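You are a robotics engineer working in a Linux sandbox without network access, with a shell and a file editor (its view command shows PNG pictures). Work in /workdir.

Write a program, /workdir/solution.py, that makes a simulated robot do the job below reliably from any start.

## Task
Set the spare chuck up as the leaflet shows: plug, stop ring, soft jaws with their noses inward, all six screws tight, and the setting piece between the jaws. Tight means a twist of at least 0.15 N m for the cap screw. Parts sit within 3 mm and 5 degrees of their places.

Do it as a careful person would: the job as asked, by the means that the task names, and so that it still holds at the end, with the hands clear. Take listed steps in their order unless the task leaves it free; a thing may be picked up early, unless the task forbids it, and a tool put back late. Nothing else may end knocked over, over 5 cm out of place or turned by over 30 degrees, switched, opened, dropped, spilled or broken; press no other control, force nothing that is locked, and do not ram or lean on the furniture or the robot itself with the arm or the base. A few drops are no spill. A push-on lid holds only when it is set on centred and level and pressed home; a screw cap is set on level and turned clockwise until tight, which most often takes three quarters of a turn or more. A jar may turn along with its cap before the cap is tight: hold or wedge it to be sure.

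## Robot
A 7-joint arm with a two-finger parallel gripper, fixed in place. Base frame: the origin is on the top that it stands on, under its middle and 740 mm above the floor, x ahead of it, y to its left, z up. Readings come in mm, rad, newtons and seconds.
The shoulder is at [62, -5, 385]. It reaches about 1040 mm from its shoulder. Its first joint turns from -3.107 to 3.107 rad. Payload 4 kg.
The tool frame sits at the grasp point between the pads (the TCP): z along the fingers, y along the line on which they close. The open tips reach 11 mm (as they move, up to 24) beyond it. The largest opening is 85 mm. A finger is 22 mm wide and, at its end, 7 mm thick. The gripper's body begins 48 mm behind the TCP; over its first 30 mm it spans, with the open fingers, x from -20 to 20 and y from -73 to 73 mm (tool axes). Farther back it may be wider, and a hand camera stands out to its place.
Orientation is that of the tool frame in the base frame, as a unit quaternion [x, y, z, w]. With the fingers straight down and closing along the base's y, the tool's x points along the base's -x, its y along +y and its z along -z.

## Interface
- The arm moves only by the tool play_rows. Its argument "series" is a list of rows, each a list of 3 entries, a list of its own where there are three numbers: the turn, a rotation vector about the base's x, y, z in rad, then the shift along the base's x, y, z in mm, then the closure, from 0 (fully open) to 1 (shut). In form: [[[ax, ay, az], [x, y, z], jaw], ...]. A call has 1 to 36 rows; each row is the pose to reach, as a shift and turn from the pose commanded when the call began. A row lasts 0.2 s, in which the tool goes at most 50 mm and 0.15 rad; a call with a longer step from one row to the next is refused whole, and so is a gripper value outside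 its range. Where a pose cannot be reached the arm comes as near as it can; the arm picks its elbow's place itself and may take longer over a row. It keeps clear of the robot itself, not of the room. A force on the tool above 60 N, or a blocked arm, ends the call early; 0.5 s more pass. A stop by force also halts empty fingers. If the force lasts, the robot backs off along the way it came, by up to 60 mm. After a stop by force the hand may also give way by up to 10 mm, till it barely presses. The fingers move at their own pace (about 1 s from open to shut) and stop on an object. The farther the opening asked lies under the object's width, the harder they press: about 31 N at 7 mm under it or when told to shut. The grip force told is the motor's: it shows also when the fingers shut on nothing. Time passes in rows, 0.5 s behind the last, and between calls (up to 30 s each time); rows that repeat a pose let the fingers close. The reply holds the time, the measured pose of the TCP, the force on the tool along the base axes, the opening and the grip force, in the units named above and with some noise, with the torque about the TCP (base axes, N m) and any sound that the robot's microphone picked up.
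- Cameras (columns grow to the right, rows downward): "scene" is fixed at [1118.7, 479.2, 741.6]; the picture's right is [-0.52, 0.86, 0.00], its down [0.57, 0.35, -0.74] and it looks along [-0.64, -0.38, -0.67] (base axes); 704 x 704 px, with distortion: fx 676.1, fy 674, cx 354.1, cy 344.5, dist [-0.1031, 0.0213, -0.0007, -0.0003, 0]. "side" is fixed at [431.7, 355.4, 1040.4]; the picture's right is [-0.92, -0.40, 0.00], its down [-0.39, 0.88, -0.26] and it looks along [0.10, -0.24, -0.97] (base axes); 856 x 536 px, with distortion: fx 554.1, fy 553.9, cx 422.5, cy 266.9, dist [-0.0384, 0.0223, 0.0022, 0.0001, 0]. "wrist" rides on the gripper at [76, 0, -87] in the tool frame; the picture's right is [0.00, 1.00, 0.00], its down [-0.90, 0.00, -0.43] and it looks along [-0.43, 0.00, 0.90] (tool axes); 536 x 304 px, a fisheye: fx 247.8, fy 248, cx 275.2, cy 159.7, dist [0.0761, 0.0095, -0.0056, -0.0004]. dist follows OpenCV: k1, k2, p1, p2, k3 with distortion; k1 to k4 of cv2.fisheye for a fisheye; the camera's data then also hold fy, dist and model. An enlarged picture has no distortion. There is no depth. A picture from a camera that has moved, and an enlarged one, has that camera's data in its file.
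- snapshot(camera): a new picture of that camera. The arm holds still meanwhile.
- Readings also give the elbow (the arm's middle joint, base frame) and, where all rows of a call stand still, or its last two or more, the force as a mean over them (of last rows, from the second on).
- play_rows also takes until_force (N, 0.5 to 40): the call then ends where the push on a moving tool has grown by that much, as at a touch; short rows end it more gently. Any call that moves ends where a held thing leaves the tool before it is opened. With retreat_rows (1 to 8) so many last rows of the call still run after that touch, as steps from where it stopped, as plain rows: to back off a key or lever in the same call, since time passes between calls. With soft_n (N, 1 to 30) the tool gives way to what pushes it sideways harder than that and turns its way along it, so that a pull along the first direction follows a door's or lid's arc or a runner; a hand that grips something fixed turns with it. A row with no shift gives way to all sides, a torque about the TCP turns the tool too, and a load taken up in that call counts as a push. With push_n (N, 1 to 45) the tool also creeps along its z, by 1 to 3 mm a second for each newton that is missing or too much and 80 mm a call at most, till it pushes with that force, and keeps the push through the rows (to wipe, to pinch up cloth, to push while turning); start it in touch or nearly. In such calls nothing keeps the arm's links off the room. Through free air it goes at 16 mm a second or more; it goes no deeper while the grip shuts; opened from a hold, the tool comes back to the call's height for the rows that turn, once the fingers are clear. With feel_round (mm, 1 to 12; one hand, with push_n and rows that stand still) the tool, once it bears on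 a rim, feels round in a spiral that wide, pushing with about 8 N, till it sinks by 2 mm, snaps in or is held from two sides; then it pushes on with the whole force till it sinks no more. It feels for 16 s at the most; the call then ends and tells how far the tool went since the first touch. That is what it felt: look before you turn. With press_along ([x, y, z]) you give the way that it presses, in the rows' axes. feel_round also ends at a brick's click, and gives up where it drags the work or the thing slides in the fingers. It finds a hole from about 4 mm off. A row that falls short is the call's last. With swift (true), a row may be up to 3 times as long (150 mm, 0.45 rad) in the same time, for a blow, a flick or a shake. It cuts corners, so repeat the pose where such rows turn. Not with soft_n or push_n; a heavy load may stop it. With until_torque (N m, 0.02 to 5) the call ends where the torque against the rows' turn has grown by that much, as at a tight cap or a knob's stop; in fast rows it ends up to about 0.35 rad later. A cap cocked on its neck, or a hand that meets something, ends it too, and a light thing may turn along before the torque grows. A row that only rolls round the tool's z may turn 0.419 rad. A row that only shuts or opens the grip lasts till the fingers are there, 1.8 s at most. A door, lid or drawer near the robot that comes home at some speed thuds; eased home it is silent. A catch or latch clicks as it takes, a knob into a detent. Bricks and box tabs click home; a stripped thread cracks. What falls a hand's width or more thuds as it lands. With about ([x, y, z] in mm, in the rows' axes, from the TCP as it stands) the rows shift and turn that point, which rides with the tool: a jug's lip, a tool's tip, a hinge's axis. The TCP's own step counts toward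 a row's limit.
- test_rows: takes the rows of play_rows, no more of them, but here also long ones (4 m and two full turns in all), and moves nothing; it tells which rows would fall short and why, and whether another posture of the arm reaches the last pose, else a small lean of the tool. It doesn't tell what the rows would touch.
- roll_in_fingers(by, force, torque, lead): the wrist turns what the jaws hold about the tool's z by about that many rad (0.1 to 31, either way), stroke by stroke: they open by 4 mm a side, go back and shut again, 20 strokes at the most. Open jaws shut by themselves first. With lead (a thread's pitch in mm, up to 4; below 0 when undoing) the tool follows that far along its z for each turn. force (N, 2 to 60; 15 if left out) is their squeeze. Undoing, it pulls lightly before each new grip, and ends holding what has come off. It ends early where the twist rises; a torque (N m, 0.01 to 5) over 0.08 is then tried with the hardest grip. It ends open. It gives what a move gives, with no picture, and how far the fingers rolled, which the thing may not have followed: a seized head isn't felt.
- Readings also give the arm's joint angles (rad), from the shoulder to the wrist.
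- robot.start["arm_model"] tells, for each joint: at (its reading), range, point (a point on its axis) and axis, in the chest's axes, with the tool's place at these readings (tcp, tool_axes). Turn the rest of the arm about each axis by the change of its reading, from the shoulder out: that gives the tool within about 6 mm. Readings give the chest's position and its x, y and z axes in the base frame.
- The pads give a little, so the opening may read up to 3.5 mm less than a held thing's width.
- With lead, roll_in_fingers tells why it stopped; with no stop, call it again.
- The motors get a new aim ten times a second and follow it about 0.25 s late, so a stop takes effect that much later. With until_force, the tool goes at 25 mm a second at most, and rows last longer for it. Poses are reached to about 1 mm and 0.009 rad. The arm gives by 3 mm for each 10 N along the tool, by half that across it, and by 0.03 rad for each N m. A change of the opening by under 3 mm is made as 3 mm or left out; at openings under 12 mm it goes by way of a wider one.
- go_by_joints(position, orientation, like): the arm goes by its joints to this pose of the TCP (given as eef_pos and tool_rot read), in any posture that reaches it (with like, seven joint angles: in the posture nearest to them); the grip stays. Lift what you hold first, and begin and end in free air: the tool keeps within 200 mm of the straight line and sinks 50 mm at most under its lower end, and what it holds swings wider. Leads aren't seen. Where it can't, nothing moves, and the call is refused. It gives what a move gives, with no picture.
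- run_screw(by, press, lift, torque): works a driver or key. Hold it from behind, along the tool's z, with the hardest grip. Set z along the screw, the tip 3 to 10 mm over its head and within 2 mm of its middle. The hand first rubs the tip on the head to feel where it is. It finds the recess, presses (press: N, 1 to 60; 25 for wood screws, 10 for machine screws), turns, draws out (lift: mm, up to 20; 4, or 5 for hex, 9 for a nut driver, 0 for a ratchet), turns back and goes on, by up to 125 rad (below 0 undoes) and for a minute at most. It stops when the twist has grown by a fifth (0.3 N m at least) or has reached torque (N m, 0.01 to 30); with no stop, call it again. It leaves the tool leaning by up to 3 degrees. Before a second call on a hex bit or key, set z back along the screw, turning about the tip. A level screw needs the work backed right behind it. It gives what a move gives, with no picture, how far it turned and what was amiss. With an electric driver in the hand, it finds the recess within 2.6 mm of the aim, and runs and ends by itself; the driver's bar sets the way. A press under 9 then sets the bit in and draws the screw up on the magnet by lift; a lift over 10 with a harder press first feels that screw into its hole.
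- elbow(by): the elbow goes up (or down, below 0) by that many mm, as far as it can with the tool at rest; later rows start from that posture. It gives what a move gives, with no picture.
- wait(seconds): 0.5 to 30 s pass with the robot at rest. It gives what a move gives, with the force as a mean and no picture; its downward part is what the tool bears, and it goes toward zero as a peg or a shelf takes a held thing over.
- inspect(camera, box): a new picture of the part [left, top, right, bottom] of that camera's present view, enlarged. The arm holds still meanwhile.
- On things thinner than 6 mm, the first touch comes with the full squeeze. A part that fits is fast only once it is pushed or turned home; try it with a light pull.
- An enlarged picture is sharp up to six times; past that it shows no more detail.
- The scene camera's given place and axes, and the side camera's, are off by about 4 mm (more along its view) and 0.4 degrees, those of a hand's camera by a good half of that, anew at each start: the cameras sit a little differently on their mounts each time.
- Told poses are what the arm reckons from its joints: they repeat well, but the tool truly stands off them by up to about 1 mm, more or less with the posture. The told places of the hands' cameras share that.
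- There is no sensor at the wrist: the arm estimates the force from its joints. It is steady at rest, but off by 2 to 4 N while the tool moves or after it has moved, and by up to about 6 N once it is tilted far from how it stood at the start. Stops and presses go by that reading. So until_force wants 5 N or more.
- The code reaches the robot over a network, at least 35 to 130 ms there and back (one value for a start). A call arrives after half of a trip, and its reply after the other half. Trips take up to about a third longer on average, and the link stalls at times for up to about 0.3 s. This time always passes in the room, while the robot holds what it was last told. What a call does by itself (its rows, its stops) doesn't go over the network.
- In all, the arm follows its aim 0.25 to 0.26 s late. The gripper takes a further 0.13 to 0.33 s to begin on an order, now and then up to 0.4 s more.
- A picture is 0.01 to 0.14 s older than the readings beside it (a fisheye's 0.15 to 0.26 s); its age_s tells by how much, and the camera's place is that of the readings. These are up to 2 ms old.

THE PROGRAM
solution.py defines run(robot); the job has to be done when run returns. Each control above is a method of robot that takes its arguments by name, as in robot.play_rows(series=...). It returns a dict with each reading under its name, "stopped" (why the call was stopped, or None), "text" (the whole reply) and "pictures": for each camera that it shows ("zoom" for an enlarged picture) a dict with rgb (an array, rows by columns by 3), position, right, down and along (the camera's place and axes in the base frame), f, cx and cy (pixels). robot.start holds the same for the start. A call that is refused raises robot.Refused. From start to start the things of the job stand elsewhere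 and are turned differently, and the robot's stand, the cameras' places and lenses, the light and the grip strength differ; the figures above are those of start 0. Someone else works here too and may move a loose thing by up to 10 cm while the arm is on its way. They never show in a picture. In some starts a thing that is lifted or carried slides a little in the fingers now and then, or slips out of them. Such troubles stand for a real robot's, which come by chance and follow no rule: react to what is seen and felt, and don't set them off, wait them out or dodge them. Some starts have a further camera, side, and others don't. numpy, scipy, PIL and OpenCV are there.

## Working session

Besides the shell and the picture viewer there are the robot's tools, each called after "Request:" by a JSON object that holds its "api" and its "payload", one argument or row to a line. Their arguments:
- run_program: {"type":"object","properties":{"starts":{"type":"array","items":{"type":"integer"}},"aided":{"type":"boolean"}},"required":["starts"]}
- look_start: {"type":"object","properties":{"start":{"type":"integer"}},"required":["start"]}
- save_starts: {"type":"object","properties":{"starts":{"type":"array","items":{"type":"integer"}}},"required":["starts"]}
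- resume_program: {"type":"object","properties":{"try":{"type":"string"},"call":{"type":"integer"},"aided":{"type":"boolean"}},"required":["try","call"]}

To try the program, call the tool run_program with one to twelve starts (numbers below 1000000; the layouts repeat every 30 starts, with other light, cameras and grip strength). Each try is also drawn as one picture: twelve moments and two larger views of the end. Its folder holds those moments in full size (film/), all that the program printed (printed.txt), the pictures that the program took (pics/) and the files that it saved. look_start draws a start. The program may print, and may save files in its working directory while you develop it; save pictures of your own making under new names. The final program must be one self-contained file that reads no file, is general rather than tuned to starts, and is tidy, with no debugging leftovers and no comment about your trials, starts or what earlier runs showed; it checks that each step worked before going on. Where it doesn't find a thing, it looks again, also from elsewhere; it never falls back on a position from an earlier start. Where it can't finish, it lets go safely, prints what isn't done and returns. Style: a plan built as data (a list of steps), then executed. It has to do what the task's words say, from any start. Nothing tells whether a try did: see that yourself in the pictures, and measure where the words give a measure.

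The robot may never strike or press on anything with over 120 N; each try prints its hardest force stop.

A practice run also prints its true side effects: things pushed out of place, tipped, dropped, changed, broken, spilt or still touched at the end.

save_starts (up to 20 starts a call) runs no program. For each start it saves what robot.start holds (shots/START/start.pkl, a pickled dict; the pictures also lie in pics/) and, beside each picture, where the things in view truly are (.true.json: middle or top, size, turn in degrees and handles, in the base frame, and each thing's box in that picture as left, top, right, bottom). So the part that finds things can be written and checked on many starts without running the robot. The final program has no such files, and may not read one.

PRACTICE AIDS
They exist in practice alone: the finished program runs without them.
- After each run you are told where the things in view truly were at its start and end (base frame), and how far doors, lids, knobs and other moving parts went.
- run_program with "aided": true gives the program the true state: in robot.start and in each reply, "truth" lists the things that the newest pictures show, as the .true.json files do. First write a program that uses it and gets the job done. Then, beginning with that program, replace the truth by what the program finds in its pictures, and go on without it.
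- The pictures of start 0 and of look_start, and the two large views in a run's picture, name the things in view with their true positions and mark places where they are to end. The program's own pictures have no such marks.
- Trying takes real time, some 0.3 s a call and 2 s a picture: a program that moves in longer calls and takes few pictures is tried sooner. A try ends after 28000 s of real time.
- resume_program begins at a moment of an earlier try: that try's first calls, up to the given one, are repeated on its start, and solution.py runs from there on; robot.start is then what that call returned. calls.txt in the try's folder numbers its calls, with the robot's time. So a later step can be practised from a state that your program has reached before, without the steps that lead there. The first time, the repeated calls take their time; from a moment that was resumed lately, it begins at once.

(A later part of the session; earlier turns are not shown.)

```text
    #29 t58.0 wait [408.8 330.6 175. ] yaw-96 tilt0 e[-0.2 -0.1  0. ] F[-0.6, -1.6, 0.3] Mz-0.07 w85.2 q3,7[-0.   0.7]  
    #31 t62.7 go_b [409.3 330.4 175. ] yaw-177 tilt-0 e[ 0.3 -0.3  0. ] F[-0.8, -1.3, -0.6] Mz0.02 w85.2 q3,7[ 0.  -0.7]  
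    #32 t63.8 wait [409.3 330.4 175. ] yaw-176 tilt-0 e[ 0.3 -0.3  0. ] F[-0.8, -1.3, -0.6] Mz0.02 w85.2 q3,7[ 0.  -0.7]  
    #34 t68.5 go_b [409.2 330.8 175.4] yaw-256 tilt0 e[0.2 0.1 0.4] F[-0.3, -0.6, -0.1] Mz-0.03 w85.2 q3,7[ 0. -2.]  
    #35 t69.6 wait [409.2 330.7 175.4] yaw-256 tilt0 e[ 0.2 -0.   0.4] F[-0.3, -0.6, 0.0] Mz-0.03 w85.2 q3,7[ 0. -2.]  
  chuck [408.55 330.73  -0.  ] rv[ 0.1 -0.1 75.3] mount [ 76.82  -0.04 -89.72] rv[-19.9 -19.7  88.4] q0.32
Trying to find and measure the chuck: the chuck could not be measured.
Not done: find and measure the chuck; put the plug in the bore; put the stop ring on the plug; set soft jaw 1, nose inward; set soft jaw 2, nose inward; set soft jaw 3, nose inward; put in screw 1; put in screw 2; put in screw 3; put in screw 4; put in screw 5; put in screw 6; take the key; tighten screw 1; tighten screw 2; tighten screw 3; tighten screw 4; tighten screw 5; tighten screw 6; put the key back in its stand; put the setting piece between the jaws; take the hand clear
wall 74.60733318328857 cpu 9.904603665

start 6: the program ran to its end; ended at 512 s after 292 calls; force stops 0; side effects: none; picture: runs/016_start6/film.png
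truly, at the start (base frame, mm): bore plug middle [866.0, 82.0, 15.0], turned -11.0 degrees; stop ring middle [836.0, -82.0, 8.0], turned 117.0 degrees; setting piece middle [163.0, -102.0, 20.0], turned -23.0 degrees; soft jaw middle [586.0, 170.0, 14.0], turned -11.0 degrees; soft jaw middle [736.0, 106.0, 14.0], turned -180.0 degrees; soft jaw middle [739.0, -24.0, 14.0], turned 30.0 degrees; cap screw middle [337.0, 133.0, 23.0], turned 0.0 degrees; cap screw middle [305.0, 133.0, 23.0], turned 0.0 degrees; cap screw middle [273.0, 133.0, 23.0], turned 0.0 degrees; cap screw middle [337.0, 97.0, 23.0], turned 0.0 degrees; cap screw middle [305.0, 97.0, 23.0], turned 0.0 degrees; cap screw middle [273.0, 97.0, 23.0], turned 0.0 degrees; t-handle hex key middle [320.0, -50.0, 64.0], turned 180.0 degrees
truly, at the end (base frame, mm): bore plug middle [520.0, -10.0, 69.0], turned -14.0 degrees; stop ring middle [520.0, -10.0, 78.0], turned 99.0 degrees; setting piece middle [163.0, -102.0, 20.0], turned -23.0 degrees; soft jaw middle [570.0, 19.0, 93.0], turned 30.0 degrees; soft jaw middle [470.0, 19.0, 93.0], turned 150.0 degrees; soft jaw middle [520.0, -68.0, 96.0], turned -89.0 degrees; cap screw middle [296.0, 202.0, 5.0], turned -59.0 degrees; cap screw middle [584.0, 27.0, 95.0], turned 3.0 degrees; cap screw middle [456.0, 27.0, 95.0], turned 5.0 degrees; cap screw middle [560.0, 13.0, 95.0], turned -15.0 degrees; cap screw middle [480.0, 13.0, 95.0], turned 3.0 degrees; cap screw middle [521.0, -57.0, 102.0], turned -14.0 degrees; leaflet middle [443.0, -256.0, 133.0], turned 167.0 degrees; chuck grease box middle [970.0, -370.0, 28.0], turned -176.0 degrees; t-handle hex key middle [320.0, -50.0, 64.0], turned 180.0 degrees
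481.4 go_b [697.  162.9 226.7] yaw-90 tilt-25 e[-0.2  0.6  0.2] F[0.8, -1.8, 1.7] Mz0.08 w85.1 q3,7[-0.   1.7]  
    #276 t482.2 play1 [697.1 162.6 226.8] yaw-90 tilt-25 e[-0.1  0.3  0.3] F[-0.1, -2.3, 0.2] Mz0.02 w85.1 q3,7[-0.   1.7]  
  scan 1.7s ['key [323. -52.] 0.50', 'setting piece [ 166. -100.] 0.52', 'soft jaw [586.  71.] 0.34']
    #278 t486.6 go_b [447.8 218.3 226.5] yaw-60 tilt-25 e[-0.1 -0.3 -0. ] F[1.8, -1.9, 1.4] Mz-0.04 w85.1 q3,7[0.  2.2]  
    #279 t487.3 play1 [448.2 218.3 226.3] yaw-60 tilt-25 e[ 0.3 -0.3 -0.2] F[1.8, -2.0, 1.4] Mz-0.06 w85.1 q3,7[0.  2.2]  
  scan 2.4s ['key [323. -52.] 0.50', 'setting piece [ 166. -100.] 0.52', 'soft jaw [586.  71.] 0.34', 'screw [305. 216.] 0.50']
    #281 t492.6 go_b [282.7  60.7 226.7] yaw-60 tilt-25 e[-0.3 -0.1  0.2] F[0.9, -1.8, 0.2] Mz-0.05 w85.1 q3,7[0.  2.6]  
    #282 t493.4 play1 [282.9  60.9 226.5] yaw-60 tilt-25 e[-0.1  0.1 -0. ] F[1.0, -1.8, 0.2] Mz-0.07 w85.1 q3,7[0.  2.6]  
  scan 2.2s ['key [323. -52.] 0.50', 'setting piece [ 166. -100.] 0.52', 'soft jaw [586.  71.] 0.34', 'screw [208. -45.] 0.43', 'screw [304. 216.] 0.41']
    #284 t498.6 go_b [ 290.4 -113.6  226.4] yaw-30 tilt-25 e[-0.2 -0.6 -0.1] F[1.6, -0.6, 0.6] Mz-0.03 w85.1 q3,7[-0.5  2.8]  
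    #285 t499.4 play1 [ 290.3 -113.2  226.5] yaw-30 tilt-25 e[-0.3 -0.2 -0. ] F[1.5, -0.5, 0.6] Mz-0.02 w85.1 q3,7[-0.5  2.8]  
  scan 2.0s ['key [323. -52.] 0.50', 'setting piece [ 166. -100.] 0.52', 'soft jaw [586.  71.] 0.34']
    #287 t505.1 go_b [ 420.8 -175.1  211.1] yaw-90 tilt5 e[-0.5 -0.2 -0.5] F[1.5, -2.2, -0.4] Mz0.01 w85.1 q3,7[-0.   1.8]  
    #288 t505.8 play1 [ 420.8 -175.1  211.2] yaw-90 tilt5 e[-0.5 -0.2 -0.4] F[1.5, -2.2, -0.4] Mz0.02 w85.1 q3,7[-0.   1.8]  
  scan 1.4s ['key [323. -52.] 0.50', 'setting piece [ 166. -100.] 0.52', 'soft jaw [586.  71.] 0.34']
    #290 t510.7 go_b [ 673.1 -246.7  226.3] yaw-120 tilt-25 e[ 0.2 -0.1 -0.2] F[0.3, -1.6, -0.1] Mz0.04 w85.1 q3,7[-0.   1.8]  
    #291 t511.5 play1 [ 673.1 -246.5  226.5] yaw-120 tilt-25 e[ 0.2  0.1 -0. ] F[0.2, -1.3, -0.5] Mz0.01 w85.1 q3,7[-0.   1.8]  
  scan 1.8s ['key [323. -52.] 0.50', 'setting piece [ 166. -100.] 0.52', 'soft jaw [586.  71.] 0.34']
Trying to put in screw 6: no screw was found.
Not done: put in screw 6; take the key; tighten screw 1; tighten screw 2; tighten screw 3; tighten screw 4; tighten screw 5; tighten screw 6; put the key back in its stand; put the setting piece between the jaws; take the hand clear
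wall 502.6713156700134 cpu 86.781771294

start 7: the program ran to its end; ended at 1188 s after 443 calls; force stops 0; side effects: none; picture: runs/016_start7/film.png
truly, at the start (base frame, mm): bore plug middle [567.0, 606.0, 15.0], turned -152.0 degrees; stop ring middle [721.0, 451.0, 8.0], turned 15.0 degrees; setting piece middle [181.0, 38.0, 20.0], turned 69.0 degrees; soft jaw middle [430.0, 527.0, 14.0], turned 52.0 degrees; soft jaw middle [566.0, 468.0, 14.0], turned -110.0 degrees; soft jaw middle [610.0, 410.0, 14.0], turned 14.0 degrees; cap screw middle [215.0, 262.0, 23.0], turned 45.0 degrees; cap screw middle [192.0, 239.0, 23.0], turned 45.0 degrees; cap screw middle [170.0, 216.0, 23.0], turned 45.0 degrees; cap screw middle [240.0, 236.0, 23.0], turned 45.0 degrees; cap screw middle [218.0, 214.0, 23.0], turned 45.0 degrees; cap screw middle [195.0, 191.0, 23.0], turned 45.0 degrees; leaflet middle [627.0, 100.0, 133.0], turned -147.0 degrees; t-handle hex key middle [332.0, 120.0, 64.0], turned -135.0 degrees
truly, at the end (base frame, mm): bore plug middle [446.0, 290.0, 69.0], turned 4.0 degrees; stop ring middle [446.0, 290.0, 78.0], turned 0.0 degrees; setting piece middle [445.0, 289.0, 106.0], turned 139.0 degrees; soft jaw middle [389.0, 275.0, 93.0], turned -165.0 degrees; soft jaw middle [461.0, 346.0, 93.0], turned 75.0 degrees; soft jaw middle [487.0, 249.0, 93.0], turned -45.0 degrees; cap screw middle [498.0, 237.0, 89.0], turned -124.0 degrees; cap screw middle [374.0, 271.0, 89.0], turned -125.0 degrees; cap screw middle [465.0, 361.0, 89.0], turned -144.0 degrees; cap screw middle [478.0, 257.0, 89.0], turned -136.0 degrees; cap screw middle [401.0, 278.0, 89.0], turned -122.0 degrees; cap screw middle [457.0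, 334.0, 89.0], turned -138.0 degrees; t-handle hex key middle [332.0, 120.0, 64.0], turned -136.0 degrees; leaflet middle [627.0, 100.0, 133.0], turned -147.0 degrees
much as was asked; the commanded pose now lies on the row's line, as far along as the 
    #426 t1160.0 play1 [331.3 119.9 124.8] yaw-136 tilt-0 e[0.2 0.  0. ] F[0.1, -2.4, 2.2] Mz0.09 w24.8 q3,7[0.  0.4]  
    #427 t1161.2 play3 [331.4 120.  169.8] yaw-136 tilt-0 e[0.3 0.1 0. ] F[0.0, -2.7, 0.5] Mz-0.19 w24.8 q3,7[-0.   0.4]  
== put the setting piece between the jaws  (call 427, t 1161, wall 985)
    #428 t1163.5 go_b [238.6  46.2 161.1] yaw-174 tilt24 e[-0.1 -0.3 -0.3] F[-1.5, -2.0, 0.0] Mz-0.13 w24.8 q3,7[ 0. -0.]  
    #429 t1165.4 play4 [205.2  43.2  86.3] yaw-174 tilt24 e[-0.4  0.  -0.4] F[-0.1, -3.4, 1.2] Mz-0.09 w69.5 q3,7[-0. -0.]  
  o046 examine PIECE q0.59 at [179.72  38.27   0.  ] rv[  0.   -0.  -10.1] d[-2.67 -2.61  0.  ] dr[ 0.  -0.  -0.8]
     colour 1.00
    #431 t1168.5 play10 [184.7  38.8  45.3] yaw-175 tilt24 e[ 0.   0.1 -0.3] F[-0.6, -3.2, 0.0] Mz-0.09 w69.5 q3,7[-0. -0.]  
    #432 t1170.5 play1 [185.   38.7  45.6] yaw-175 tilt24 e[0.3 0.  0. ] F[-0.6, -3.5, 0.7] Mz-0.07 w55.1 q3,7[-0. -0.]  
    #433 t1171.5 play2 [184.2  39.2  75.5] yaw-175 tilt24 e[-0.5  0.5 -0.1] F[0.3, -2.8, -3.2] Mz-0.19 w55.1 q3,7[-0. -0.]  
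    #434 t1173.6 play6 [251.5  44.8 225.7] yaw-175 tilt24 e[0.3 0.4 0.1] F[-1.1, -4.2, -3.1] Mz-0.28 w55.1 q3,7[ 0. -0.]  
    #435 t1177.3 go_b [453.1 321.2 225.4] yaw-106 tilt24 e[-0.7  0.6 -0.2] F[-1.5, -3.6, -3.9] Mz0.04 w55.1 q3,7[-0.   0.4]  
    #436 t1178.8 play4 [446.7 294.6 165. ] yaw-106 tilt24 e[0.3 0.1 0.4] F[-1.1, -3.1, -2.4] Mz-0.04 w55.1 q3,7[-0.   0.4]  
  o047 check_hold PIECE q0.94 at [445.68 290.87 120.48] rv[ 0.4 -0.1 59.3] d[ 0.43  0.17 -1.37] dr[-0.1  0.3 -0. ]
    #438 t1180.6 play3 [446.  293.8 155.5] yaw-106 tilt24 e[-0.1  0.  -0. ] F[-1.5, -2.8, -1.7] Mz0.18 w55.1 q3,7[-0.   0.4]  
    #439 t1183.3 play10 [446.3 293.8 131.3] yaw-106 tilt24 e[0.2 0.  3.3] F[-3.0, -5.1, 3.3] Mz0.12 w55.1 q3,7[-0.   0.4]  
    #440 t1185.2 play1 [446.3 293.7 131.3] yaw-106 tilt24 e[ 0.2 -0.1  3.3] F[-1.7, -4.1, -0.4] Mz0.11 w62.3 q3,7[-0.   0.4]  
    #441 t1186.5 play3 [446.2 293.7 173.3] yaw-106 tilt24 e[ 0.1 -0.1  0.3] F[0.1, -4.4, -0.5] Mz-0.17 w62.3 q3,7[-0.   0.4]  
  o048 fit_part PIECE q0.88 at [445.58 290.11  87.09] rv[ 0.1 -0.3 59.4] d[0.45 0.21 1.09] dr[ 0.2 -0.2  0. ]
== take the hand clear  (call 442, t 1186, wall 1007)
    #443 t1188.2 play3 [455.9 327.8 251.7] yaw-106 tilt24 e[0.2 0.3 0.6] F[-1.5, -3.9, 0.4] Mz-0.05 w62.3 q3,7[-0.   0.4]  
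The chuck is set up.
wall 1007.4827673435211 cpu 27.033674999

start 9: the program ran to its end; ended at 627 s after 345 calls; force stops 0; side effects: none; picture: runs/016_start9/film.png
truly, at the start (base frame, mm): bore plug middle [851.0, 99.0, 15.0], turned 74.0 degrees; stop ring middle [842.0, -14.0, 8.0], turned -10.0 degrees; setting piece middle [159.0, 53.0, 20.0], turned -8.0 degrees; soft jaw middle [663.0, 136.0, 14.0], turned 35.0 degrees; soft jaw middle [730.0, 57.0, 14.0], turned -154.0 degrees; soft jaw middle [720.0, -60.0, 14.0], turned -9.0 degrees; cap screw middle [337.0, 133.0, 23.0], turned 0.0 degrees; cap screw middle [305.0, 133.0, 23.0], turned 0.0 degrees; cap screw middle [273.0, 133.0, 23.0], turned 0.0 degrees; cap screw middle [337.0, 97.0, 23.0], turned 0.0 degrees; cap screw middle [305.0, 97.0, 23.0], turned 0.0 degrees; cap screw middle [273.0, 97.0, 23.0], turned 0.0 degrees; leaflet middle [620.0, -273.0, 133.0], turned 174.0 degrees; t-handle hex key middle [320.0, -50.0, 64.0], turned 180.0 degrees
truly, at the end (base frame, mm): bore plug middle [520.0, -10.0, 69.0], turned -99.0 degrees; stop ring middle [520.0, -10.0, 78.0], turned -38.0 degrees; setting piece middle [159.0, 53.0, 20.0], turned -8.0 degrees; soft jaw middle [570.0, 19.0, 93.0], turned 30.0 degrees; soft jaw middle [520.0, -68.0, 93.0], turned -90.0 degrees; soft jaw middle [470.0, 19.0, 93.0], turned 150.0 degrees; cap screw middle [520.0, -84.0, 95.0], turned -17.0 degrees; cap screw middle [456.0, 27.0, 95.0], turned -2.0 degrees; cap screw middle [584.0, 27.0, 95.0], turned -2.0 degrees; cap screw middle [520.0, -56.0, 95.0], turned -15.0 degrees; cap screw middle [480.0, 13.0, 95.0], turned 1.0 degrees; cap screw middle [560.0, 13.0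, 89.0], turned -179.0 degrees; leaflet middle [620.0, -273.0, 133.0], turned 174.0 degrees; t-handle hex key middle [728.0, -29.0, 9.0], turned -170.0 degrees; chuck grease box middle [970.0, -370.0, 28.0], turned -176.0 degrees
 e[-0.2 -0.3 -0.4] F[0.8, 2.3, 0.7] Mz0.07 w85.2 q3,7[ 0.  -2.7]  
  scan 0.0s ['setting piece [162.  48.] 0.37']
  scan 0.0s ['setting piece [162.  48.] 0.37']
    #325 t605.6 go_b [772.1  10.3 232.2] yaw-240 tilt-25 e[-0.2  0.6  0.3] F[-0.2, -0.1, 1.5] Mz0.15 w85.2 q3,7[-0.  -1.4]  
    #326 t606.4 play1 [772.1  10.1 232.2] yaw-240 tilt-25 e[-0.2  0.4  0.3] F[-0.3, -0.1, 1.4] Mz0.14 w85.2 q3,7[-0.  -1.4]  
  scan 0.0s ['setting piece [162.  48.] 0.37']
    #328 t608.2 go_b [680.3 219.5 232.3] yaw-240 tilt-25 e[-0.4  0.8  0.4] F[-1.1, -0.1, 0.3] Mz0.18 w85.2 q3,7[ 0.  -1.7]  
    #329 t609.0 play1 [680.7 219.2 232.1] yaw-240 tilt-25 e[0.  0.5 0.2] F[-1.1, -0.4, 0.4] Mz0.21 w85.2 q3,7[ 0.  -1.7]  
  scan 0.0s ['setting piece [162.  48.] 0.37']
    #331 t611.7 go_b [415.9 271.8 232.3] yaw-240 tilt-25 e[-0.   0.1  0.4] F[0.6, 1.5, -0.7] Mz0.10 w85.2 q3,7[ 0.  -2.2]  
    #332 t612.4 play1 [416.2 271.6 232. ] yaw-240 tilt-25 e[ 0.3 -0.1  0.1] F[0.5, 1.3, -0.8] Mz0.16 w85.2 q3,7[ 0.  -2.2]  
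  scan 0.0s ['setting piece [162.  48.] 0.37']
    #334 t614.7 go_b [282.2 115.6 231.7] yaw60 tilt-25 e[-0.3 -0.2 -0.2] F[1.5, 3.1, 0.1] Mz0.15 w85.2 q3,7[ 0.5 -2.6]  
    #335 t615.4 play1 [282.5 115.7 231.6] yaw60 tilt-25 e[ 0.  -0.1 -0.3] F[1.5, 3.0, 0.2] Mz0.14 w85.2 q3,7[ 0.5 -2.6]  
  scan 0.0s ['setting piece [162.  48.] 0.37']
    #337 t618.6 go_b [278.3 -69.2 231.9] yaw60 tilt-25 e[ 0.1 -0.4  0. ] F[-0.1, 1.3, 0.6] Mz0.11 w85.2 q3,7[ 0.  -2.6]  
    #338 t619.3 play1 [278.4 -69.  231.9] yaw60 tilt-25 e[ 0.2 -0.2  0. ] F[-0.1, 1.3, 0.6] Mz0.11 w85.2 q3,7[ 0.  -2.6]  
  scan 0.0s ['setting piece [162.  48.] 0.37']
    #340 t621.9 go_b [ 420.1 -171.7  215.9] yaw90 tilt-40 e[ 0.3 -0.1  0.1] F[-2.7, 2.3, -0.2] Mz0.38 w85.2 q3,7[ 0.  -2.5]  
    #341 t622.7 play1 [ 420.  -171.5  216.1] yaw90 tilt-40 e[0.2 0.1 0.3] F[-2.7, 2.3, -0.2] Mz0.37 w85.2 q3,7[ 0.  -2.5]  
  scan 0.0s ['setting piece [162.  48.] 0.37']
    #343 t626.3 go_b [ 686.2 -189.8  230.9] yaw90 tilt-25 e[-0.5 -0.  -1. ] F[-2.2, 1.6, -0.8] Mz0.35 w85.2 q3,7[-0.  -1.7]  
    #344 t627.1 play1 [ 686.2 -189.7  231.4] yaw90 tilt-25 e[-0.5  0.1 -0.5] F[-2.2, 1.5, -0.7] Mz0.35 w85.2 q3,7[-0.  -1.7]  
  scan 0.0s ['setting piece [162.  48.] 0.37']
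Trying to tighten screw 2: no key was found.
Not done: tighten screw 2; tighten screw 3; tighten screw 4; tighten screw 5; tighten screw 6; put the key back in its stand; put the setting piece between the jaws; take the hand clear
wall 551.9736883640289 cpu 26.261224396

start 10: the program ran to its end; ended at 1167 s after 453 calls; force stops 0; side effects: none; picture: runs/016_start10/film.png
truly, at the start (base frame, mm): bore plug middle [813.0, 129.0, 15.0], turned -36.0 degrees; stop ring middle [830.0, 11.0, 8.0], turned -56.0 degrees; setting piece middle [202.0, 25.0, 20.0], turned -19.0 degrees; soft jaw middle [725.0, 137.0, 14.0], turned -17.0 degrees; soft jaw middle [737.0, 46.0, 14.0], turned -178.0 degrees; soft jaw middle [737.0, -86.0, 14.0], turned 120.0 degrees; cap screw middle [337.0, 133.0, 23.0], turned 0.0 degrees; cap screw middle [305.0, 133.0, 23.0], turned 0.0 degrees; cap screw middle [273.0, 133.0, 23.0], turned 0.0 degrees; cap screw middle [337.0, 97.0, 23.0], turned 0.0 degrees; cap screw middle [305.0, 97.0, 23.0], turned 0.0 degrees; cap screw middle [273.0, 97.0, 23.0], turned 0.0 degrees; leaflet middle [607.0, -259.0, 133.0], turned -174.0 degrees; t-handle hex key middle [320.0, -50.0, 64.0], turned 180.0 degrees
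truly, at the end (base frame, mm): bore plug middle [520.0, -10.0, 69.0], turned -41.0 degrees; stop ring middle [520.0, -10.0, 78.0], turned -95.0 degrees; setting piece middle [520.0, -10.0, 106.0], turned 14.0 degrees; soft jaw middle [520.0, -68.0, 93.0], turned -90.0 degrees; soft jaw middle [470.0, 19.0, 93.0], turned 150.0 degrees; soft jaw middle [570.0, 19.0, 93.0], turned 30.0 degrees; cap screw middle [520.0, -84.0, 89.0], turned 173.0 degrees; cap screw middle [456.0, 27.0, 89.0], turned -176.0 degrees; cap screw middle [584.0, 27.0, 89.0], turned -171.0 degrees; cap screw middle [520.0, -56.0, 89.0], turned -162.0 degrees; cap screw middle [480.0, 13.0, 89.0], turned -166.0 degrees; cap screw middle [560.0, 13.0, 89.0], turned -179.0 degrees; t-handle hex key middle [320.0, -49.0, 64.0], turned 180.0 degrees; leaflet middle [607.0, -259.0, 133.0], turned -174.0 degrees
.8] yaw-180 tilt0 e[ 0.3  0.3 -0.1] F[-0.4, 0.8, 0.6] Mz0.03 w24.9 q3,7[-0.   0.2]  
    #437 t1143.3 play3 [318.8 -49.9 170.2] yaw-180 tilt-0 e[-0.6  0.4  0.3] F[-1.4, 0.6, 0.9] Mz0.01 w24.9 q3,7[-0.   0.2]  
== put the setting piece between the jaws  (call 437, t 1143, wall 970)
    #438 t1145.4 go_b [258.   20.2 161.3] yaw-182 tilt24 e[-0.3  0.3 -0.1] F[-0.5, 0.5, -0.2] Mz0.13 w24.9 q3,7[-0. -0.]  
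    #439 t1146.9 play4 [224.8  20.8  87. ] yaw-182 tilt24 e[-0.2 -0.2  0.3] F[-0.1, 0.1, 1.1] Mz0.04 w69.2 q3,7[-0. -0.]  
  o046 examine PIECE q0.62 at [202.11  25.05   0.  ] rv[ 0.  -0.  -2.9] d[0.38 3.33 0.  ] dr[ 0. -0. -1.]
     colour 1.00
    #441 t1149.9 play10 [207.   24.2  45.8] yaw-183 tilt24 e[-0.1 -0.6  0.2] F[0.0, 0.5, -0.2] Mz0.10 w69.2 q3,7[-0. -0.]  
    #442 t1151.8 play1 [207.   25.2  46.1] yaw-183 tilt24 e[-0.1  0.4  0.5] F[-0.9, 0.6, 0.3] Mz0.06 w55.2 q3,7[-0. -0.]  
    #443 t1152.8 play2 [206.4  24.6  76.4] yaw-183 tilt24 e[-0.7 -0.2  0.8] F[-0.8, 0.5, -2.7] Mz0.04 w55.2 q3,7[-0. -0.]  
    #444 t1154.3 play4 [253.3  22.4 181.4] yaw-183 tilt24 e[-0.4 -0.   0.8] F[-2.0, 0.2, -2.6] Mz0.04 w55.2 q3,7[-0.  -0.1]  
    #445 t1157.6 go_b [530.5  -3.9 179.8] yaw-150 tilt24 e[-0.3  0.2 -0.9] F[-2.4, 0.3, -2.8] Mz0.18 w55.2 q3,7[-0.   0.3]  
    #446 t1158.6 play2 [524.5  -7.2 164. ] yaw-150 tilt24 e[-0.1  0.5 -0.6] F[-2.1, -0.3, -2.3] Mz0.07 w55.2 q3,7[-0.   0.3]  
  o047 check_hold PIECE q0.94 at [520.9   -9.58 118.85] rv[-0.3 -0.5 29.7] d[ 0.18  0.12 -0.59] dr[-0.3  0.1  0.1]
    #448 t1160.2 play3 [523.6  -7.7 156.2] yaw-150 tilt24 e[-0.7  0.2  0.1] F[-1.6, 0.3, -2.0] Mz0.10 w55.2 q3,7[-0.   0.3]  
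    #449 t1163.2 play10 [524.3  -7.9 132. ] yaw-150 tilt24 e[0.  0.  3.4] F[-1.6, 0.5, -1.7] Mz0.13 w55.2 q3,7[-0.   0.3] stopped in row 10: the force on the tool changed by as much as was asked; the commanded pose now lies on the row's line, as far along as the 
    #450 t1164.4 play1 [524.4  -7.9 132.1] yaw-150 tilt24 e[0.1 0.  0.1] F[-1.5, 0.2, 0.5] Mz0.14 w62.4 q3,7[-0.   0.3]  
    #451 t1165.6 play3 [524.5  -7.7 177.2] yaw-150 tilt24 e[0.2 0.2 0.2] F[-1.4, 0.3, -1.3] Mz0.02 w62.4 q3,7[-0.   0.3]  
  o048 fit_part PIECE q0.89 at [520.91 -10.51  87.23] rv[-0.2 -0.4 29.7] d[ 0.48 -0.26  1.23] dr[ 0.  -0.3  0. ]
== take the hand clear  (call 452, t 1166, wall 988)
    #453 t1167.1 play3 [553.3   8.5 251.2] yaw-150 tilt24 e[0.  0.2 0.1] F[-0.8, 0.7, -0.2] Mz0.05 w62.4 q3,7[-0.   0.4]  
The chuck is set up.
wall 989.0036170482635 cpu 25.069746095

start 11: the program ran to its end; ended at 375 s after 188 calls; force stops 0; side effects: soft jaw on the floor; picture: runs/016_start11/film.png
truly, at the start (base frame, mm): bore plug middle [824.0, 84.0, 15.0], turned -10.0 degrees; stop ring middle [839.0, -6.0, 8.0], turned -99.0 degrees; setting piece middle [246.0, 40.0, 20.0], turned -2.0 degrees; soft jaw middle [638.0, 117.0, 14.0], turned -13.0 degrees; soft jaw middle [745.0, 15.0, 14.0], turned -87.0 degrees; soft jaw middle [728.0, -78.0, 14.0], turned -15.0 degrees; cap screw middle [337.0, 133.0, 23.0], turned 0.0 degrees; cap screw middle [305.0, 133.0, 23.0], turned 0.0 degrees; cap screw middle [273.0, 133.0, 23.0], turned 0.0 degrees; cap screw middle [337.0, 97.0, 23.0], turned 0.0 degrees; cap screw middle [305.0, 97.0, 23.0], turned 0.0 degrees; cap screw middle [273.0, 97.0, 23.0], turned 0.0 degrees; t-handle hex key middle [320.0, -50.0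, 64.0], turned 180.0 degrees; leaflet middle [607.0, -275.0, 133.0], turned -173.0 degrees
truly, at the end (base frame, mm): bore plug middle [520.0, -10.0, 69.0], turned -18.0 degrees; stop ring middle [520.0, -10.0, 78.0], turned -129.0 degrees; setting piece middle [246.0, 40.0, 20.0], turned -2.0 degrees; soft jaw middle [481.0, 1302.0, -725.0], turned 70.0 degrees; soft jaw middle [470.0, 19.0, 93.0], turned 150.0 degrees; soft jaw middle [570.0, 19.0, 93.0], turned 30.0 degrees; cap screw middle [337.0, 133.0, 23.0], turned 0.0 degrees; cap screw middle [305.0, 133.0, 23.0], turned 0.0 degrees; cap screw middle [273.0, 133.0, 23.0], turned 0.0 degrees; cap screw middle [337.0, 97.0, 23.0], turned 0.0 degrees; cap screw middle [305.0, 97.0, 23.0], turned 0.0 degrees; cap screw middle [273.0, 97.0, 23.0], turned 0.0 degrees; leaflet middle [607.0, -275.0, 133.0], turned -173.0 degrees; chuck grease box middle [970.0, -370.0, 28.0], turned -176.0 degrees; t-handle hex key middle [320.0, -50.0, 64.0], turned 180.0 degrees
[0.1 0.2 0.1] F[1.0, -0.7, 1.3] Mz0.12 w85.2 q3,7[ 0.  -1.4]  
  scan 1.4s ['key [315. -52.] 0.50', 'setting piece [246.  38.] 0.60']
    #171 t346.8 go_b [681.3 220.6 222.6] yaw-240 tilt-25 e[-0.2  0.8  0.4] F[2.2, -0.5, 1.6] Mz0.06 w85.2 q3,7[ 0.  -1.7]  
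    #172 t347.5 play1 [681.4 220.2 222.1] yaw-240 tilt-25 e[-0.1  0.4 -0.1] F[2.5, -0.6, 1.8] Mz-0.04 w85.2 q3,7[ 0.  -1.7]  
  scan 2.3s ['key [315. -52.] 0.50', 'setting piece [246.  38.] 0.60']
    #174 t352.6 go_b [416.5 272.7 222.3] yaw-240 tilt-25 e[-0.2  0.2  0.1] F[2.8, -1.2, 1.0] Mz0.11 w85.2 q3,7[ 0.  -2.2]  
    #175 t353.4 play1 [416.8 272.6 222. ] yaw-240 tilt-25 e[ 0.1  0.1 -0.2] F[2.8, -1.3, 0.9] Mz0.10 w85.2 q3,7[ 0.  -2.2]  
  scan 2.4s ['key [315. -52.] 0.50', 'setting piece [246.  38.] 0.60']
    #177 t358.0 go_b [283.  115.3 221.8] yaw60 tilt-25 e[-0.3 -0.2 -0.4] F[2.0, -0.4, 2.3] Mz0.09 w85.2 q3,7[ 0.5 -2.6]  
    #178 t358.8 play1 [283.2 115.6 221.8] yaw60 tilt-25 e[-0.1  0.1 -0.4] F[2.1, -0.7, 2.1] Mz0.01 w85.2 q3,7[ 0.5 -2.6]  
  scan 2.1s ['key [315. -52.] 0.50', 'setting piece [246.  38.] 0.60']
    #180 t363.9 go_b [279.4 -69.5 221.5] yaw60 tilt-25 e[ 0.1 -0.4 -0.7] F[1.4, -0.3, 1.9] Mz0.14 w85.2 q3,7[ 0.  -2.6]  
    #181 t364.7 play1 [279.5 -69.2 221.5] yaw60 tilt-25 e[ 0.2 -0.1 -0.7] F[1.4, -0.3, 1.8] Mz0.14 w85.2 q3,7[ 0.  -2.6]  
  scan 1.5s ['key [315. -52.] 0.50', 'setting piece [246.  38.] 0.60']
    #183 t369.0 go_b [ 420.7 -230.3  222.2] yaw90 tilt-25 e[-0.6 -0.1  0. ] F[1.5, -0.5, 1.5] Mz-0.03 w85.2 q3,7[-0.  -1.9]  
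    #184 t369.8 play1 [ 421.8 -230.2  221.9] yaw90 tilt-25 e[ 0.5 -0.  -0.3] F[0.5, -0.8, 2.4] Mz0.12 w85.2 q3,7[-0.  -1.9]  
  scan 1.4s ['key [315. -52.] 0.50', 'setting piece [246.  38.] 0.60']
    #186 t374.1 go_b [ 672.5 -193.2  221.9] yaw-240 tilt-25 e[ 0.   0.5 -0.3] F[0.5, -1.3, 2.4] Mz0.11 w85.2 q3,7[ 0.  -1.2]  
    #187 t374.8 play1 [ 672.3 -193.5  222.4] yaw-240 tilt-25 e[-0.2  0.2  0.2] F[0.3, -1.4, 2.3] Mz0.11 w85.2 q3,7[ 0.  -1.2]  
  scan 1.9s ['key [315. -52.] 0.50', 'setting piece [246.  38.] 0.60']
Trying to set soft jaw 3, nose inward: no soft jaw was found.
Not done: set soft jaw 3, nose inward; put in screw 1; put in screw 2; put in screw 3; put in screw 4; put in screw 5; put in screw 6; take the key; tighten screw 1; tighten screw 2; tighten screw 3; tighten screw 4; tighten screw 5; tighten screw 6; put the key back in its stand; put the setting piece between the jaws; take the hand clear
wall 398.2919783592224 cpu 85.791072399

start 13: the program ran to its end; ended at 977 s after 433 calls; force stops 1, the hardest at 60 N; side effects: none; picture: runs/016_start13/film.png
truly, at the start (base frame, mm): bore plug middle [780.0, 173.0, 15.0], turned -9.0 degrees; stop ring middle [840.0, -46.0, 8.0], turned 3.0 degrees; setting piece middle [231.0, -28.0, 20.0], turned 10.0 degrees; soft jaw middle [587.0, 161.0, 14.0], turned 64.0 degrees; soft jaw middle [683.0, 80.0, 14.0], turned -25.0 degrees; soft jaw middle [723.0, -24.0, 14.0], turned 137.0 degrees; cap screw middle [337.0, 133.0, 23.0], turned 0.0 degrees; cap screw middle [305.0, 133.0, 23.0], turned 0.0 degrees; cap screw middle [273.0, 133.0, 23.0], turned 0.0 degrees; cap screw middle [337.0, 97.0, 23.0], turned 0.0 degrees; cap screw middle [305.0, 97.0, 23.0], turned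 0.0 degrees; cap screw middle [273.0, 97.0, 23.0], turned 0.0 degrees; t-handle hex key middle [320.0, -50.0, 64.0], turned 180.0 degrees
truly, at the end (base frame, mm): bore plug middle [520.0, -10.0, 69.0], turned -17.0 degrees; stop ring middle [520.0, -10.0, 78.0], turned -28.0 degrees; setting piece middle [231.0, -28.0, 20.0], turned 10.0 degrees; soft jaw middle [470.0, 19.0, 93.0], turned 150.0 degrees; soft jaw middle [520.0, -68.0, 93.0], turned -90.0 degrees; soft jaw middle [570.0, 19.0, 93.0], turned 30.0 degrees; cap screw middle [560.0, 13.0, 89.0], turned 175.0 degrees; cap screw middle [480.0, 13.0, 89.0], turned -167.0 degrees; cap screw middle [520.0, -56.0, 95.0], turned 2.0 degrees; cap screw middle [584.0, 27.0, 89.0], turned -161.0 degrees; cap screw middle [456.0, 27.0, 95.0], turned 1.0 degrees; cap screw middle [520.0, -84.0, 95.0], turned -28.0 degrees; leaflet middle [529.0, -264.0, 133.0], turned 170.0 degrees
   1.7]  
  scan 0.0s ['setting piece [236. -28.] 0.58', 'soft jaw [ 934. -344.] 0.30']
    #420 t962.2 go_b [447.2 218.3 225.3] yaw-60 tilt-25 e[-0.   0.2  0.8] F[0.2, -0.5, -0.5] Mz-0.05 w85.2 q3,7[0.  2.2]  
    #421 t963.0 play1 [447.6 218.3 224.9] yaw-60 tilt-25 e[0.4 0.2 0.4] F[0.3, -0.6, -0.6] Mz-0.05 w85.2 q3,7[0.  2.2]  
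  scan 0.0s ['setting piece [236. -28.] 0.58', 'soft jaw [ 934. -344.] 0.30']
    #423 t965.3 go_b [282.   60.  224.9] yaw-60 tilt-25 e[-0.5 -0.2  0.4] F[-0.6, 0.7, -2.6] Mz-0.10 w85.2 q3,7[0.  2.7]  
    #424 t966.0 play1 [282.3  60.3 224.7] yaw-60 tilt-25 e[-0.2  0.1  0.2] F[-0.3, 0.6, -2.8] Mz-0.09 w85.2 q3,7[0.  2.7]  
  scan 0.0s ['setting piece [236. -28.] 0.58', 'soft jaw [ 934. -344.] 0.30']
    #426 t968.8 go_b [ 290.4 -113.6  224. ] yaw-30 tilt-25 e[-0.1 -0.2 -0.5] F[-1.1, 1.7, -1.0] Mz-0.03 w85.2 q3,7[-0.5  2.8]  
    #427 t969.6 play1 [ 290.6 -113.4  224.1] yaw-30 tilt-25 e[ 0.1  0.  -0.4] F[-0.9, 1.6, -0.9] Mz-0.04 w85.2 q3,7[-0.5  2.8]  
  scan 0.0s ['setting piece [236. -28.] 0.58', 'soft jaw [ 934. -344.] 0.30']
    #429 t970.9 play3 [ 322.6 -132.1  304.4] yaw-30 tilt-25 e[-0.  -0.1  0.4] F[-0.2, 0.0, -1.5] Mz-0.22 w85.2 q3,7[-0.5  2.9]  
    #430 t973.4 go_b [ 412.3 -270.2  314.3] yaw-75 tilt-37 e[-8.4 79.6  9.3] F[-1.3, 0.3, -0.6] Mz-0.30 w85.2 q3,7[-0.2  2.6] the arm was blocked (forearm on something outside); the commanded pose is now the measured one 
    #431 t974.4 wait [ 412.4 -270.1  314.3] yaw-75 tilt-37 e[0.1 0.1 0. ] F[-1.4, 0.2, -0.6] Mz-0.30 w85.2 q3,7[-0.2  2.6]  
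Trying to tighten screw 4: the arm was stopped: the arm was blocked (forearm on something outside); the commanded pose is now the measured one.
== tighten screw 4  (call 431, t 974, wall 826)
    #432 t975.7 go_b [ 426.7 -258.5  307.9] yaw-74 tilt-35 e[-107.5 -221.    83.4] F[-0.7, 0.9, -2.6] Mz-0.17 w85.2 q3,7[-0.2  2.6] the force on the tool passed its limit at 60 N (the readings are from after the stop); the commanded pose is now the measured one 
    #433 t976.7 wait [ 426.2 -258.4  307.8] yaw-74 tilt-35 e[-0.5  0.1 -0.1] F[-0.2, 0.8, -2.3] Mz-0.14 w85.2 q3,7[-0.2  2.6]  
Trying to tighten screw 4: the arm was stopped: the force on the tool passed its limit at 60 N (the readings are from after the stop); the commanded pose is now the measured one.
Not done: tighten screw 4; tighten screw 5; tighten screw 6; put the key back in its stand; put the setting piece between the jaws; take the hand clear
wall 827.1023530960083 cpu 29.660063968

start 14: the program ran to its end; ended at 1225 s after 495 calls; force stops 0; side effects: none; picture: runs/016_start14/film.png
truly, at the start (base frame, mm): bore plug middle [445.0, 679.0, 15.0], turned 42.0 degrees; stop ring middle [576.0, 647.0, 8.0], turned 48.0 degrees; setting piece middle [195.0, 130.0, 20.0], turned 43.0 degrees; soft jaw middle [323.0, 619.0, 14.0], turned 60.0 degrees; soft jaw middle [401.0, 558.0, 14.0], turned -117.0 degrees; soft jaw middle [500.0, 514.0, 14.0], turned -171.0 degrees; cap screw middle [109.0, 368.0, 23.0], turned 45.0 degrees; cap screw middle [86.0, 345.0, 23.0], turned 45.0 degrees; cap screw middle [64.0, 322.0, 23.0], turned 45.0 degrees; cap screw middle [134.0, 342.0, 23.0], turned 45.0 degrees; cap screw middle [112.0, 320.0, 23.0], turned 45.0 degrees; cap screw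 middle [89.0, 297.0, 23.0], turned 45.0 degrees; leaflet middle [538.0, 210.0, 133.0], turned -119.0 degrees; t-handle hex key middle [226.0, 226.0, 64.0], turned -135.0 degrees
truly, at the end (base frame, mm): bore plug middle [339.0, 396.0, 69.0], turned 38.0 degrees; stop ring middle [339.0, 396.0, 78.0], turned 123.0 degrees; setting piece middle [339.0, 396.0, 106.0], turned 74.0 degrees; soft jaw middle [283.0, 381.0, 93.0], turned -165.0 degrees; soft jaw middle [380.0, 355.0, 93.0], turned -45.0 degrees; soft jaw middle [355.0, 452.0, 93.0], turned 75.0 degrees; cap screw middle [351.0, 440.0, 89.0], turned -126.0 degrees; cap screw middle [295.0, 384.0, 89.0], turned -133.0 degrees; cap screw middle [372.0, 363.0, 89.0], turned -149.0 degrees; cap screw middle [359.0, 467.0, 89.0], turned -124.0 degrees; cap screw middle [268.0, 377.0, 89.0], turned -124.0 degrees; cap screw middle [392.0, 344.0, 89.0], turned -121.0 degrees; t-handle hex key middle [226.0, 226.0, 64.0], turned -135.0 degrees; leaflet middle [538.0, 210.0, 133.0], turned -119.0 degrees
0.1s ['soft jaw [263. -91.] 0.33']
    #474 t1193.6 go_b [464.9 167.7 288.1] yaw0 tilt0 e[-0.3 -0.2 -0.9] F[-1.2, -0.6, 0.2] Mz0.02 w85.2 q3,7[-0.   2.7]  
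  scan 0.3s ['soft jaw [263. -91.] 0.33']
  scan 0.6s ['soft jaw [263. -91.] 0.33', 'setting piece [194. 128.] 0.64']
    #477 t1203.3 go_b [211.8 145.6 147.2] yaw-135 tilt12 e[ 0.1  0.3 -0.2] F[-1.2, 0.5, 1.2] Mz-0.03 w85.2 q3,7[-0.  0.]  
    #478 t1204.7 play4 [203.1 136.3  88.9] yaw-135 tilt12 e[ 0.3 -0.2  0.2] F[-1.2, 0.5, 0.6] Mz0.33 w69.2 q3,7[0. 0.]  
  o048 examine PIECE q0.44 at [194.45 129.68   0.  ] rv[ 0.   0.  -0.8] d[0.31 1.65 0.  ] dr[ 0.   0.  -0.3]
     colour 1.00
    #480 t1207.7 play10 [196.4 131.   44.6] yaw-136 tilt12 e[ 0.  -0.6 -0.1] F[-0.9, -0.1, -0.2] Mz0.09 w69.2 q3,7[0. 0.]  
    #481 t1209.6 play1 [196.3 131.4  44.8] yaw-136 tilt12 e[-0.1 -0.2  0.1] F[-0.6, -0.1, 0.0] Mz0.19 w55.2 q3,7[0. 0.]  
    #482 t1210.7 play3 [195.7 131.   74.6] yaw-136 tilt12 e[-0.7 -0.6 -0.1] F[-1.3, 0.1, -2.4] Mz0.04 w55.2 q3,7[0. 0.]  
    #483 t1212.6 play6 [219.3 153.1 225.1] yaw-136 tilt12 e[ 0.  -0.7  0.4] F[-1.2, -0.2, -3.8] Mz-0.13 w55.2 q3,7[-0. -0.]  
    #484 t1215.7 go_b [343.7 411.5 224.2] yaw-105 tilt12 e[ 0.3  0.1 -0.5] F[-0.7, -0.2, -1.9] Mz0.12 w55.2 q3,7[-0.   0.3]  
    #485 t1217.1 play4 [340.2 399.1 163.9] yaw-105 tilt12 e[0.2 0.4 0.2] F[-0.3, -1.1, -1.7] Mz0.04 w55.2 q3,7[-0.   0.3]  
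  o049 check_hold PIECE q0.87 at [339.78 397.15 120.26] rv[ 0.3 -0.2 29.8] d[ 0.39  0.12 -1.14] dr[-0.1  0.5  0. ]
    #487 t1218.5 play3 [339.9 398.  154.7] yaw-105 tilt13 e[ 0.1 -0.3  0.1] F[0.0, -0.6, -1.9] Mz0.04 w55.2 q3,7[-0.   0.3]  
    #488 t1221.3 play10 [339.8 398.1 130.8] yaw-105 tilt13 e[-0.  -0.2  3.7] F[-1.0, 0.9, -1.5] Mz0.10 w55.2 q3,7[-0.   0.2] stopped in row 10: the force on the tool changed by as much as was asked; the commanded pose now lies on the row's line, as far along as the 
    #489 t1222.8 play1 [339.8 398.1 130.8] yaw-105 tilt13 e[-0.  -0.2  0. ] F[-1.0, 0.4, 0.9] Mz0.10 w62.8 q3,7[-0.   0.2]  
    #490 t1223.9 play3 [339.6 398.1 176.1] yaw-105 tilt13 e[-0.2 -0.2  0.3] F[-0.9, -0.5, -1.3] Mz-0.19 w62.8 q3,7[-0.   0.3]  
  o050 fit_part PIECE q0.85 at [339.   396.26  87.27] rv[ 0.6 -0.1 29.9] d[-0.31 -0.01  1.27] dr[0.8 0.1 0.2]
== take the hand clear  (call 491, t 1224, wall 1078)
    #492 t1225.2 play3 [344.9 414.7 249.7] yaw-105 tilt12 e[ 0.6  0.3 -0.3] F[-0.4, 0.1, 0.1] Mz0.19 w62.8 q3,7[-0.   0.3]  
The chuck is set up.
wall 1078.8966929912567 cpu 28.966245678

start 17: the program ran to its end; ended at 1128 s after 422 calls; force stops 0; side effects: none; picture: runs/016_start17/film.png
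truly, at the start (base frame, mm): bore plug middle [208.0, -277.0, 15.0], turned 126.0 degrees; stop ring middle [161.0, -201.0, 8.0], turned 2.0 degrees; setting piece middle [829.0, -80.0, 20.0], turned 156.0 degrees; soft jaw middle [337.0, -224.0, 14.0], turned -158.0 degrees; soft jaw middle [303.0, -136.0, 14.0], turned -62.0 degrees; soft jaw middle [260.0, 0.0, 14.0], turned 164.0 degrees; cap screw middle [663.0, -233.0, 23.0], turned 180.0 degrees; cap screw middle [695.0, -233.0, 23.0], turned 180.0 degrees; cap screw middle [727.0, -233.0, 23.0], turned 180.0 degrees; cap screw middle [663.0, -197.0, 23.0], turned 180.0 degrees; cap screw middle [695.0, -197.0, 23.0], turned 180.0 degrees; cap screw middle [727.0, -197.0, 23.0], turned 180.0 degrees; t-handle hex key middle [680.0, -50.0, 64.0], turned 0.0 degrees; leaflet middle [363.0, 164.0, 133.0], turned -2.0 degrees
truly, at the end (base frame, mm): bore plug middle [480.0, -90.0, 69.0], turned -123.0 degrees; stop ring middle [480.0, -90.0, 78.0], turned 18.0 degrees; setting piece middle [480.0, -90.0, 106.0], turned -173.0 degrees; soft jaw middle [430.0, -119.0, 93.0], turned -150.0 degrees; soft jaw middle [480.0, -32.0, 93.0], turned 90.0 degrees; soft jaw middle [530.0, -119.0, 93.0], turned -30.0 degrees; cap screw middle [480.0, -44.0, 89.0], turned 16.0 degrees; cap screw middle [440.0, -113.0, 89.0], turned -4.0 degrees; cap screw middle [520.0, -113.0, 89.0], turned 27.0 degrees; cap screw middle [480.0, -16.0, 89.0], turned 14.0 degrees; cap screw middle [416.0, -127.0, 89.0], turned 11.0 degrees; cap screw middle [544.0, -127.0, 89.0], turned 17.0 degrees; t-handle hex key middle [680.0, -50.0, 64.0], turned 0.0 degrees; leaflet middle [363.0, 164.0, 133.0], turned -2.0 degrees
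0.1  3.1] F[0.2, -0.4, 0.9] Mz0.14 w24.8 q3,7[0.  0.1]  
    #406 t1102.3 play3 [678.8 -49.7 167.2] yaw-180 tilt0 e[-0.2  0.1  0.4] F[0.6, 0.4, -0.2] Mz-0.23 w24.8 q3,7[0.  0.1]  
== put the setting piece between the jaws  (call 406, t 1102, wall 969)
    #407 t1104.3 go_b [802.8 -80.3 159.4] yaw-181 tilt-11 e[-0.7  0.4 -1.3] F[0.6, 0.0, 0.6] Mz-0.20 w24.8 q3,7[-0.   0.1]  
    #408 t1105.8 play4 [818.7 -80.9  88.5] yaw-181 tilt-12 e[-0.1 -0.1 -0.2] F[0.3, -0.3, -0.2] Mz-0.14 w69.6 q3,7[0.  0.1]  
  o046 examine PIECE q0.55 at [829.71 -80.74   0.  ] rv[ 0.  -0.  -1.4] d[-1.09  0.22  0.  ] dr[ 0.  -0.  -0.8]
     colour 1.00
    #410 t1108.8 play10 [826.2 -80.6  44. ] yaw-181 tilt-12 e[-0.8  0.1 -0.7] F[0.3, -1.5, 1.1] Mz-0.27 w69.6 q3,7[0.  0.1]  
    #411 t1110.7 play1 [826.9 -80.4  44.6] yaw-181 tilt-12 e[-0.1  0.3 -0.1] F[0.1, -0.8, 0.9] Mz-0.21 w54.8 q3,7[0.  0.1]  
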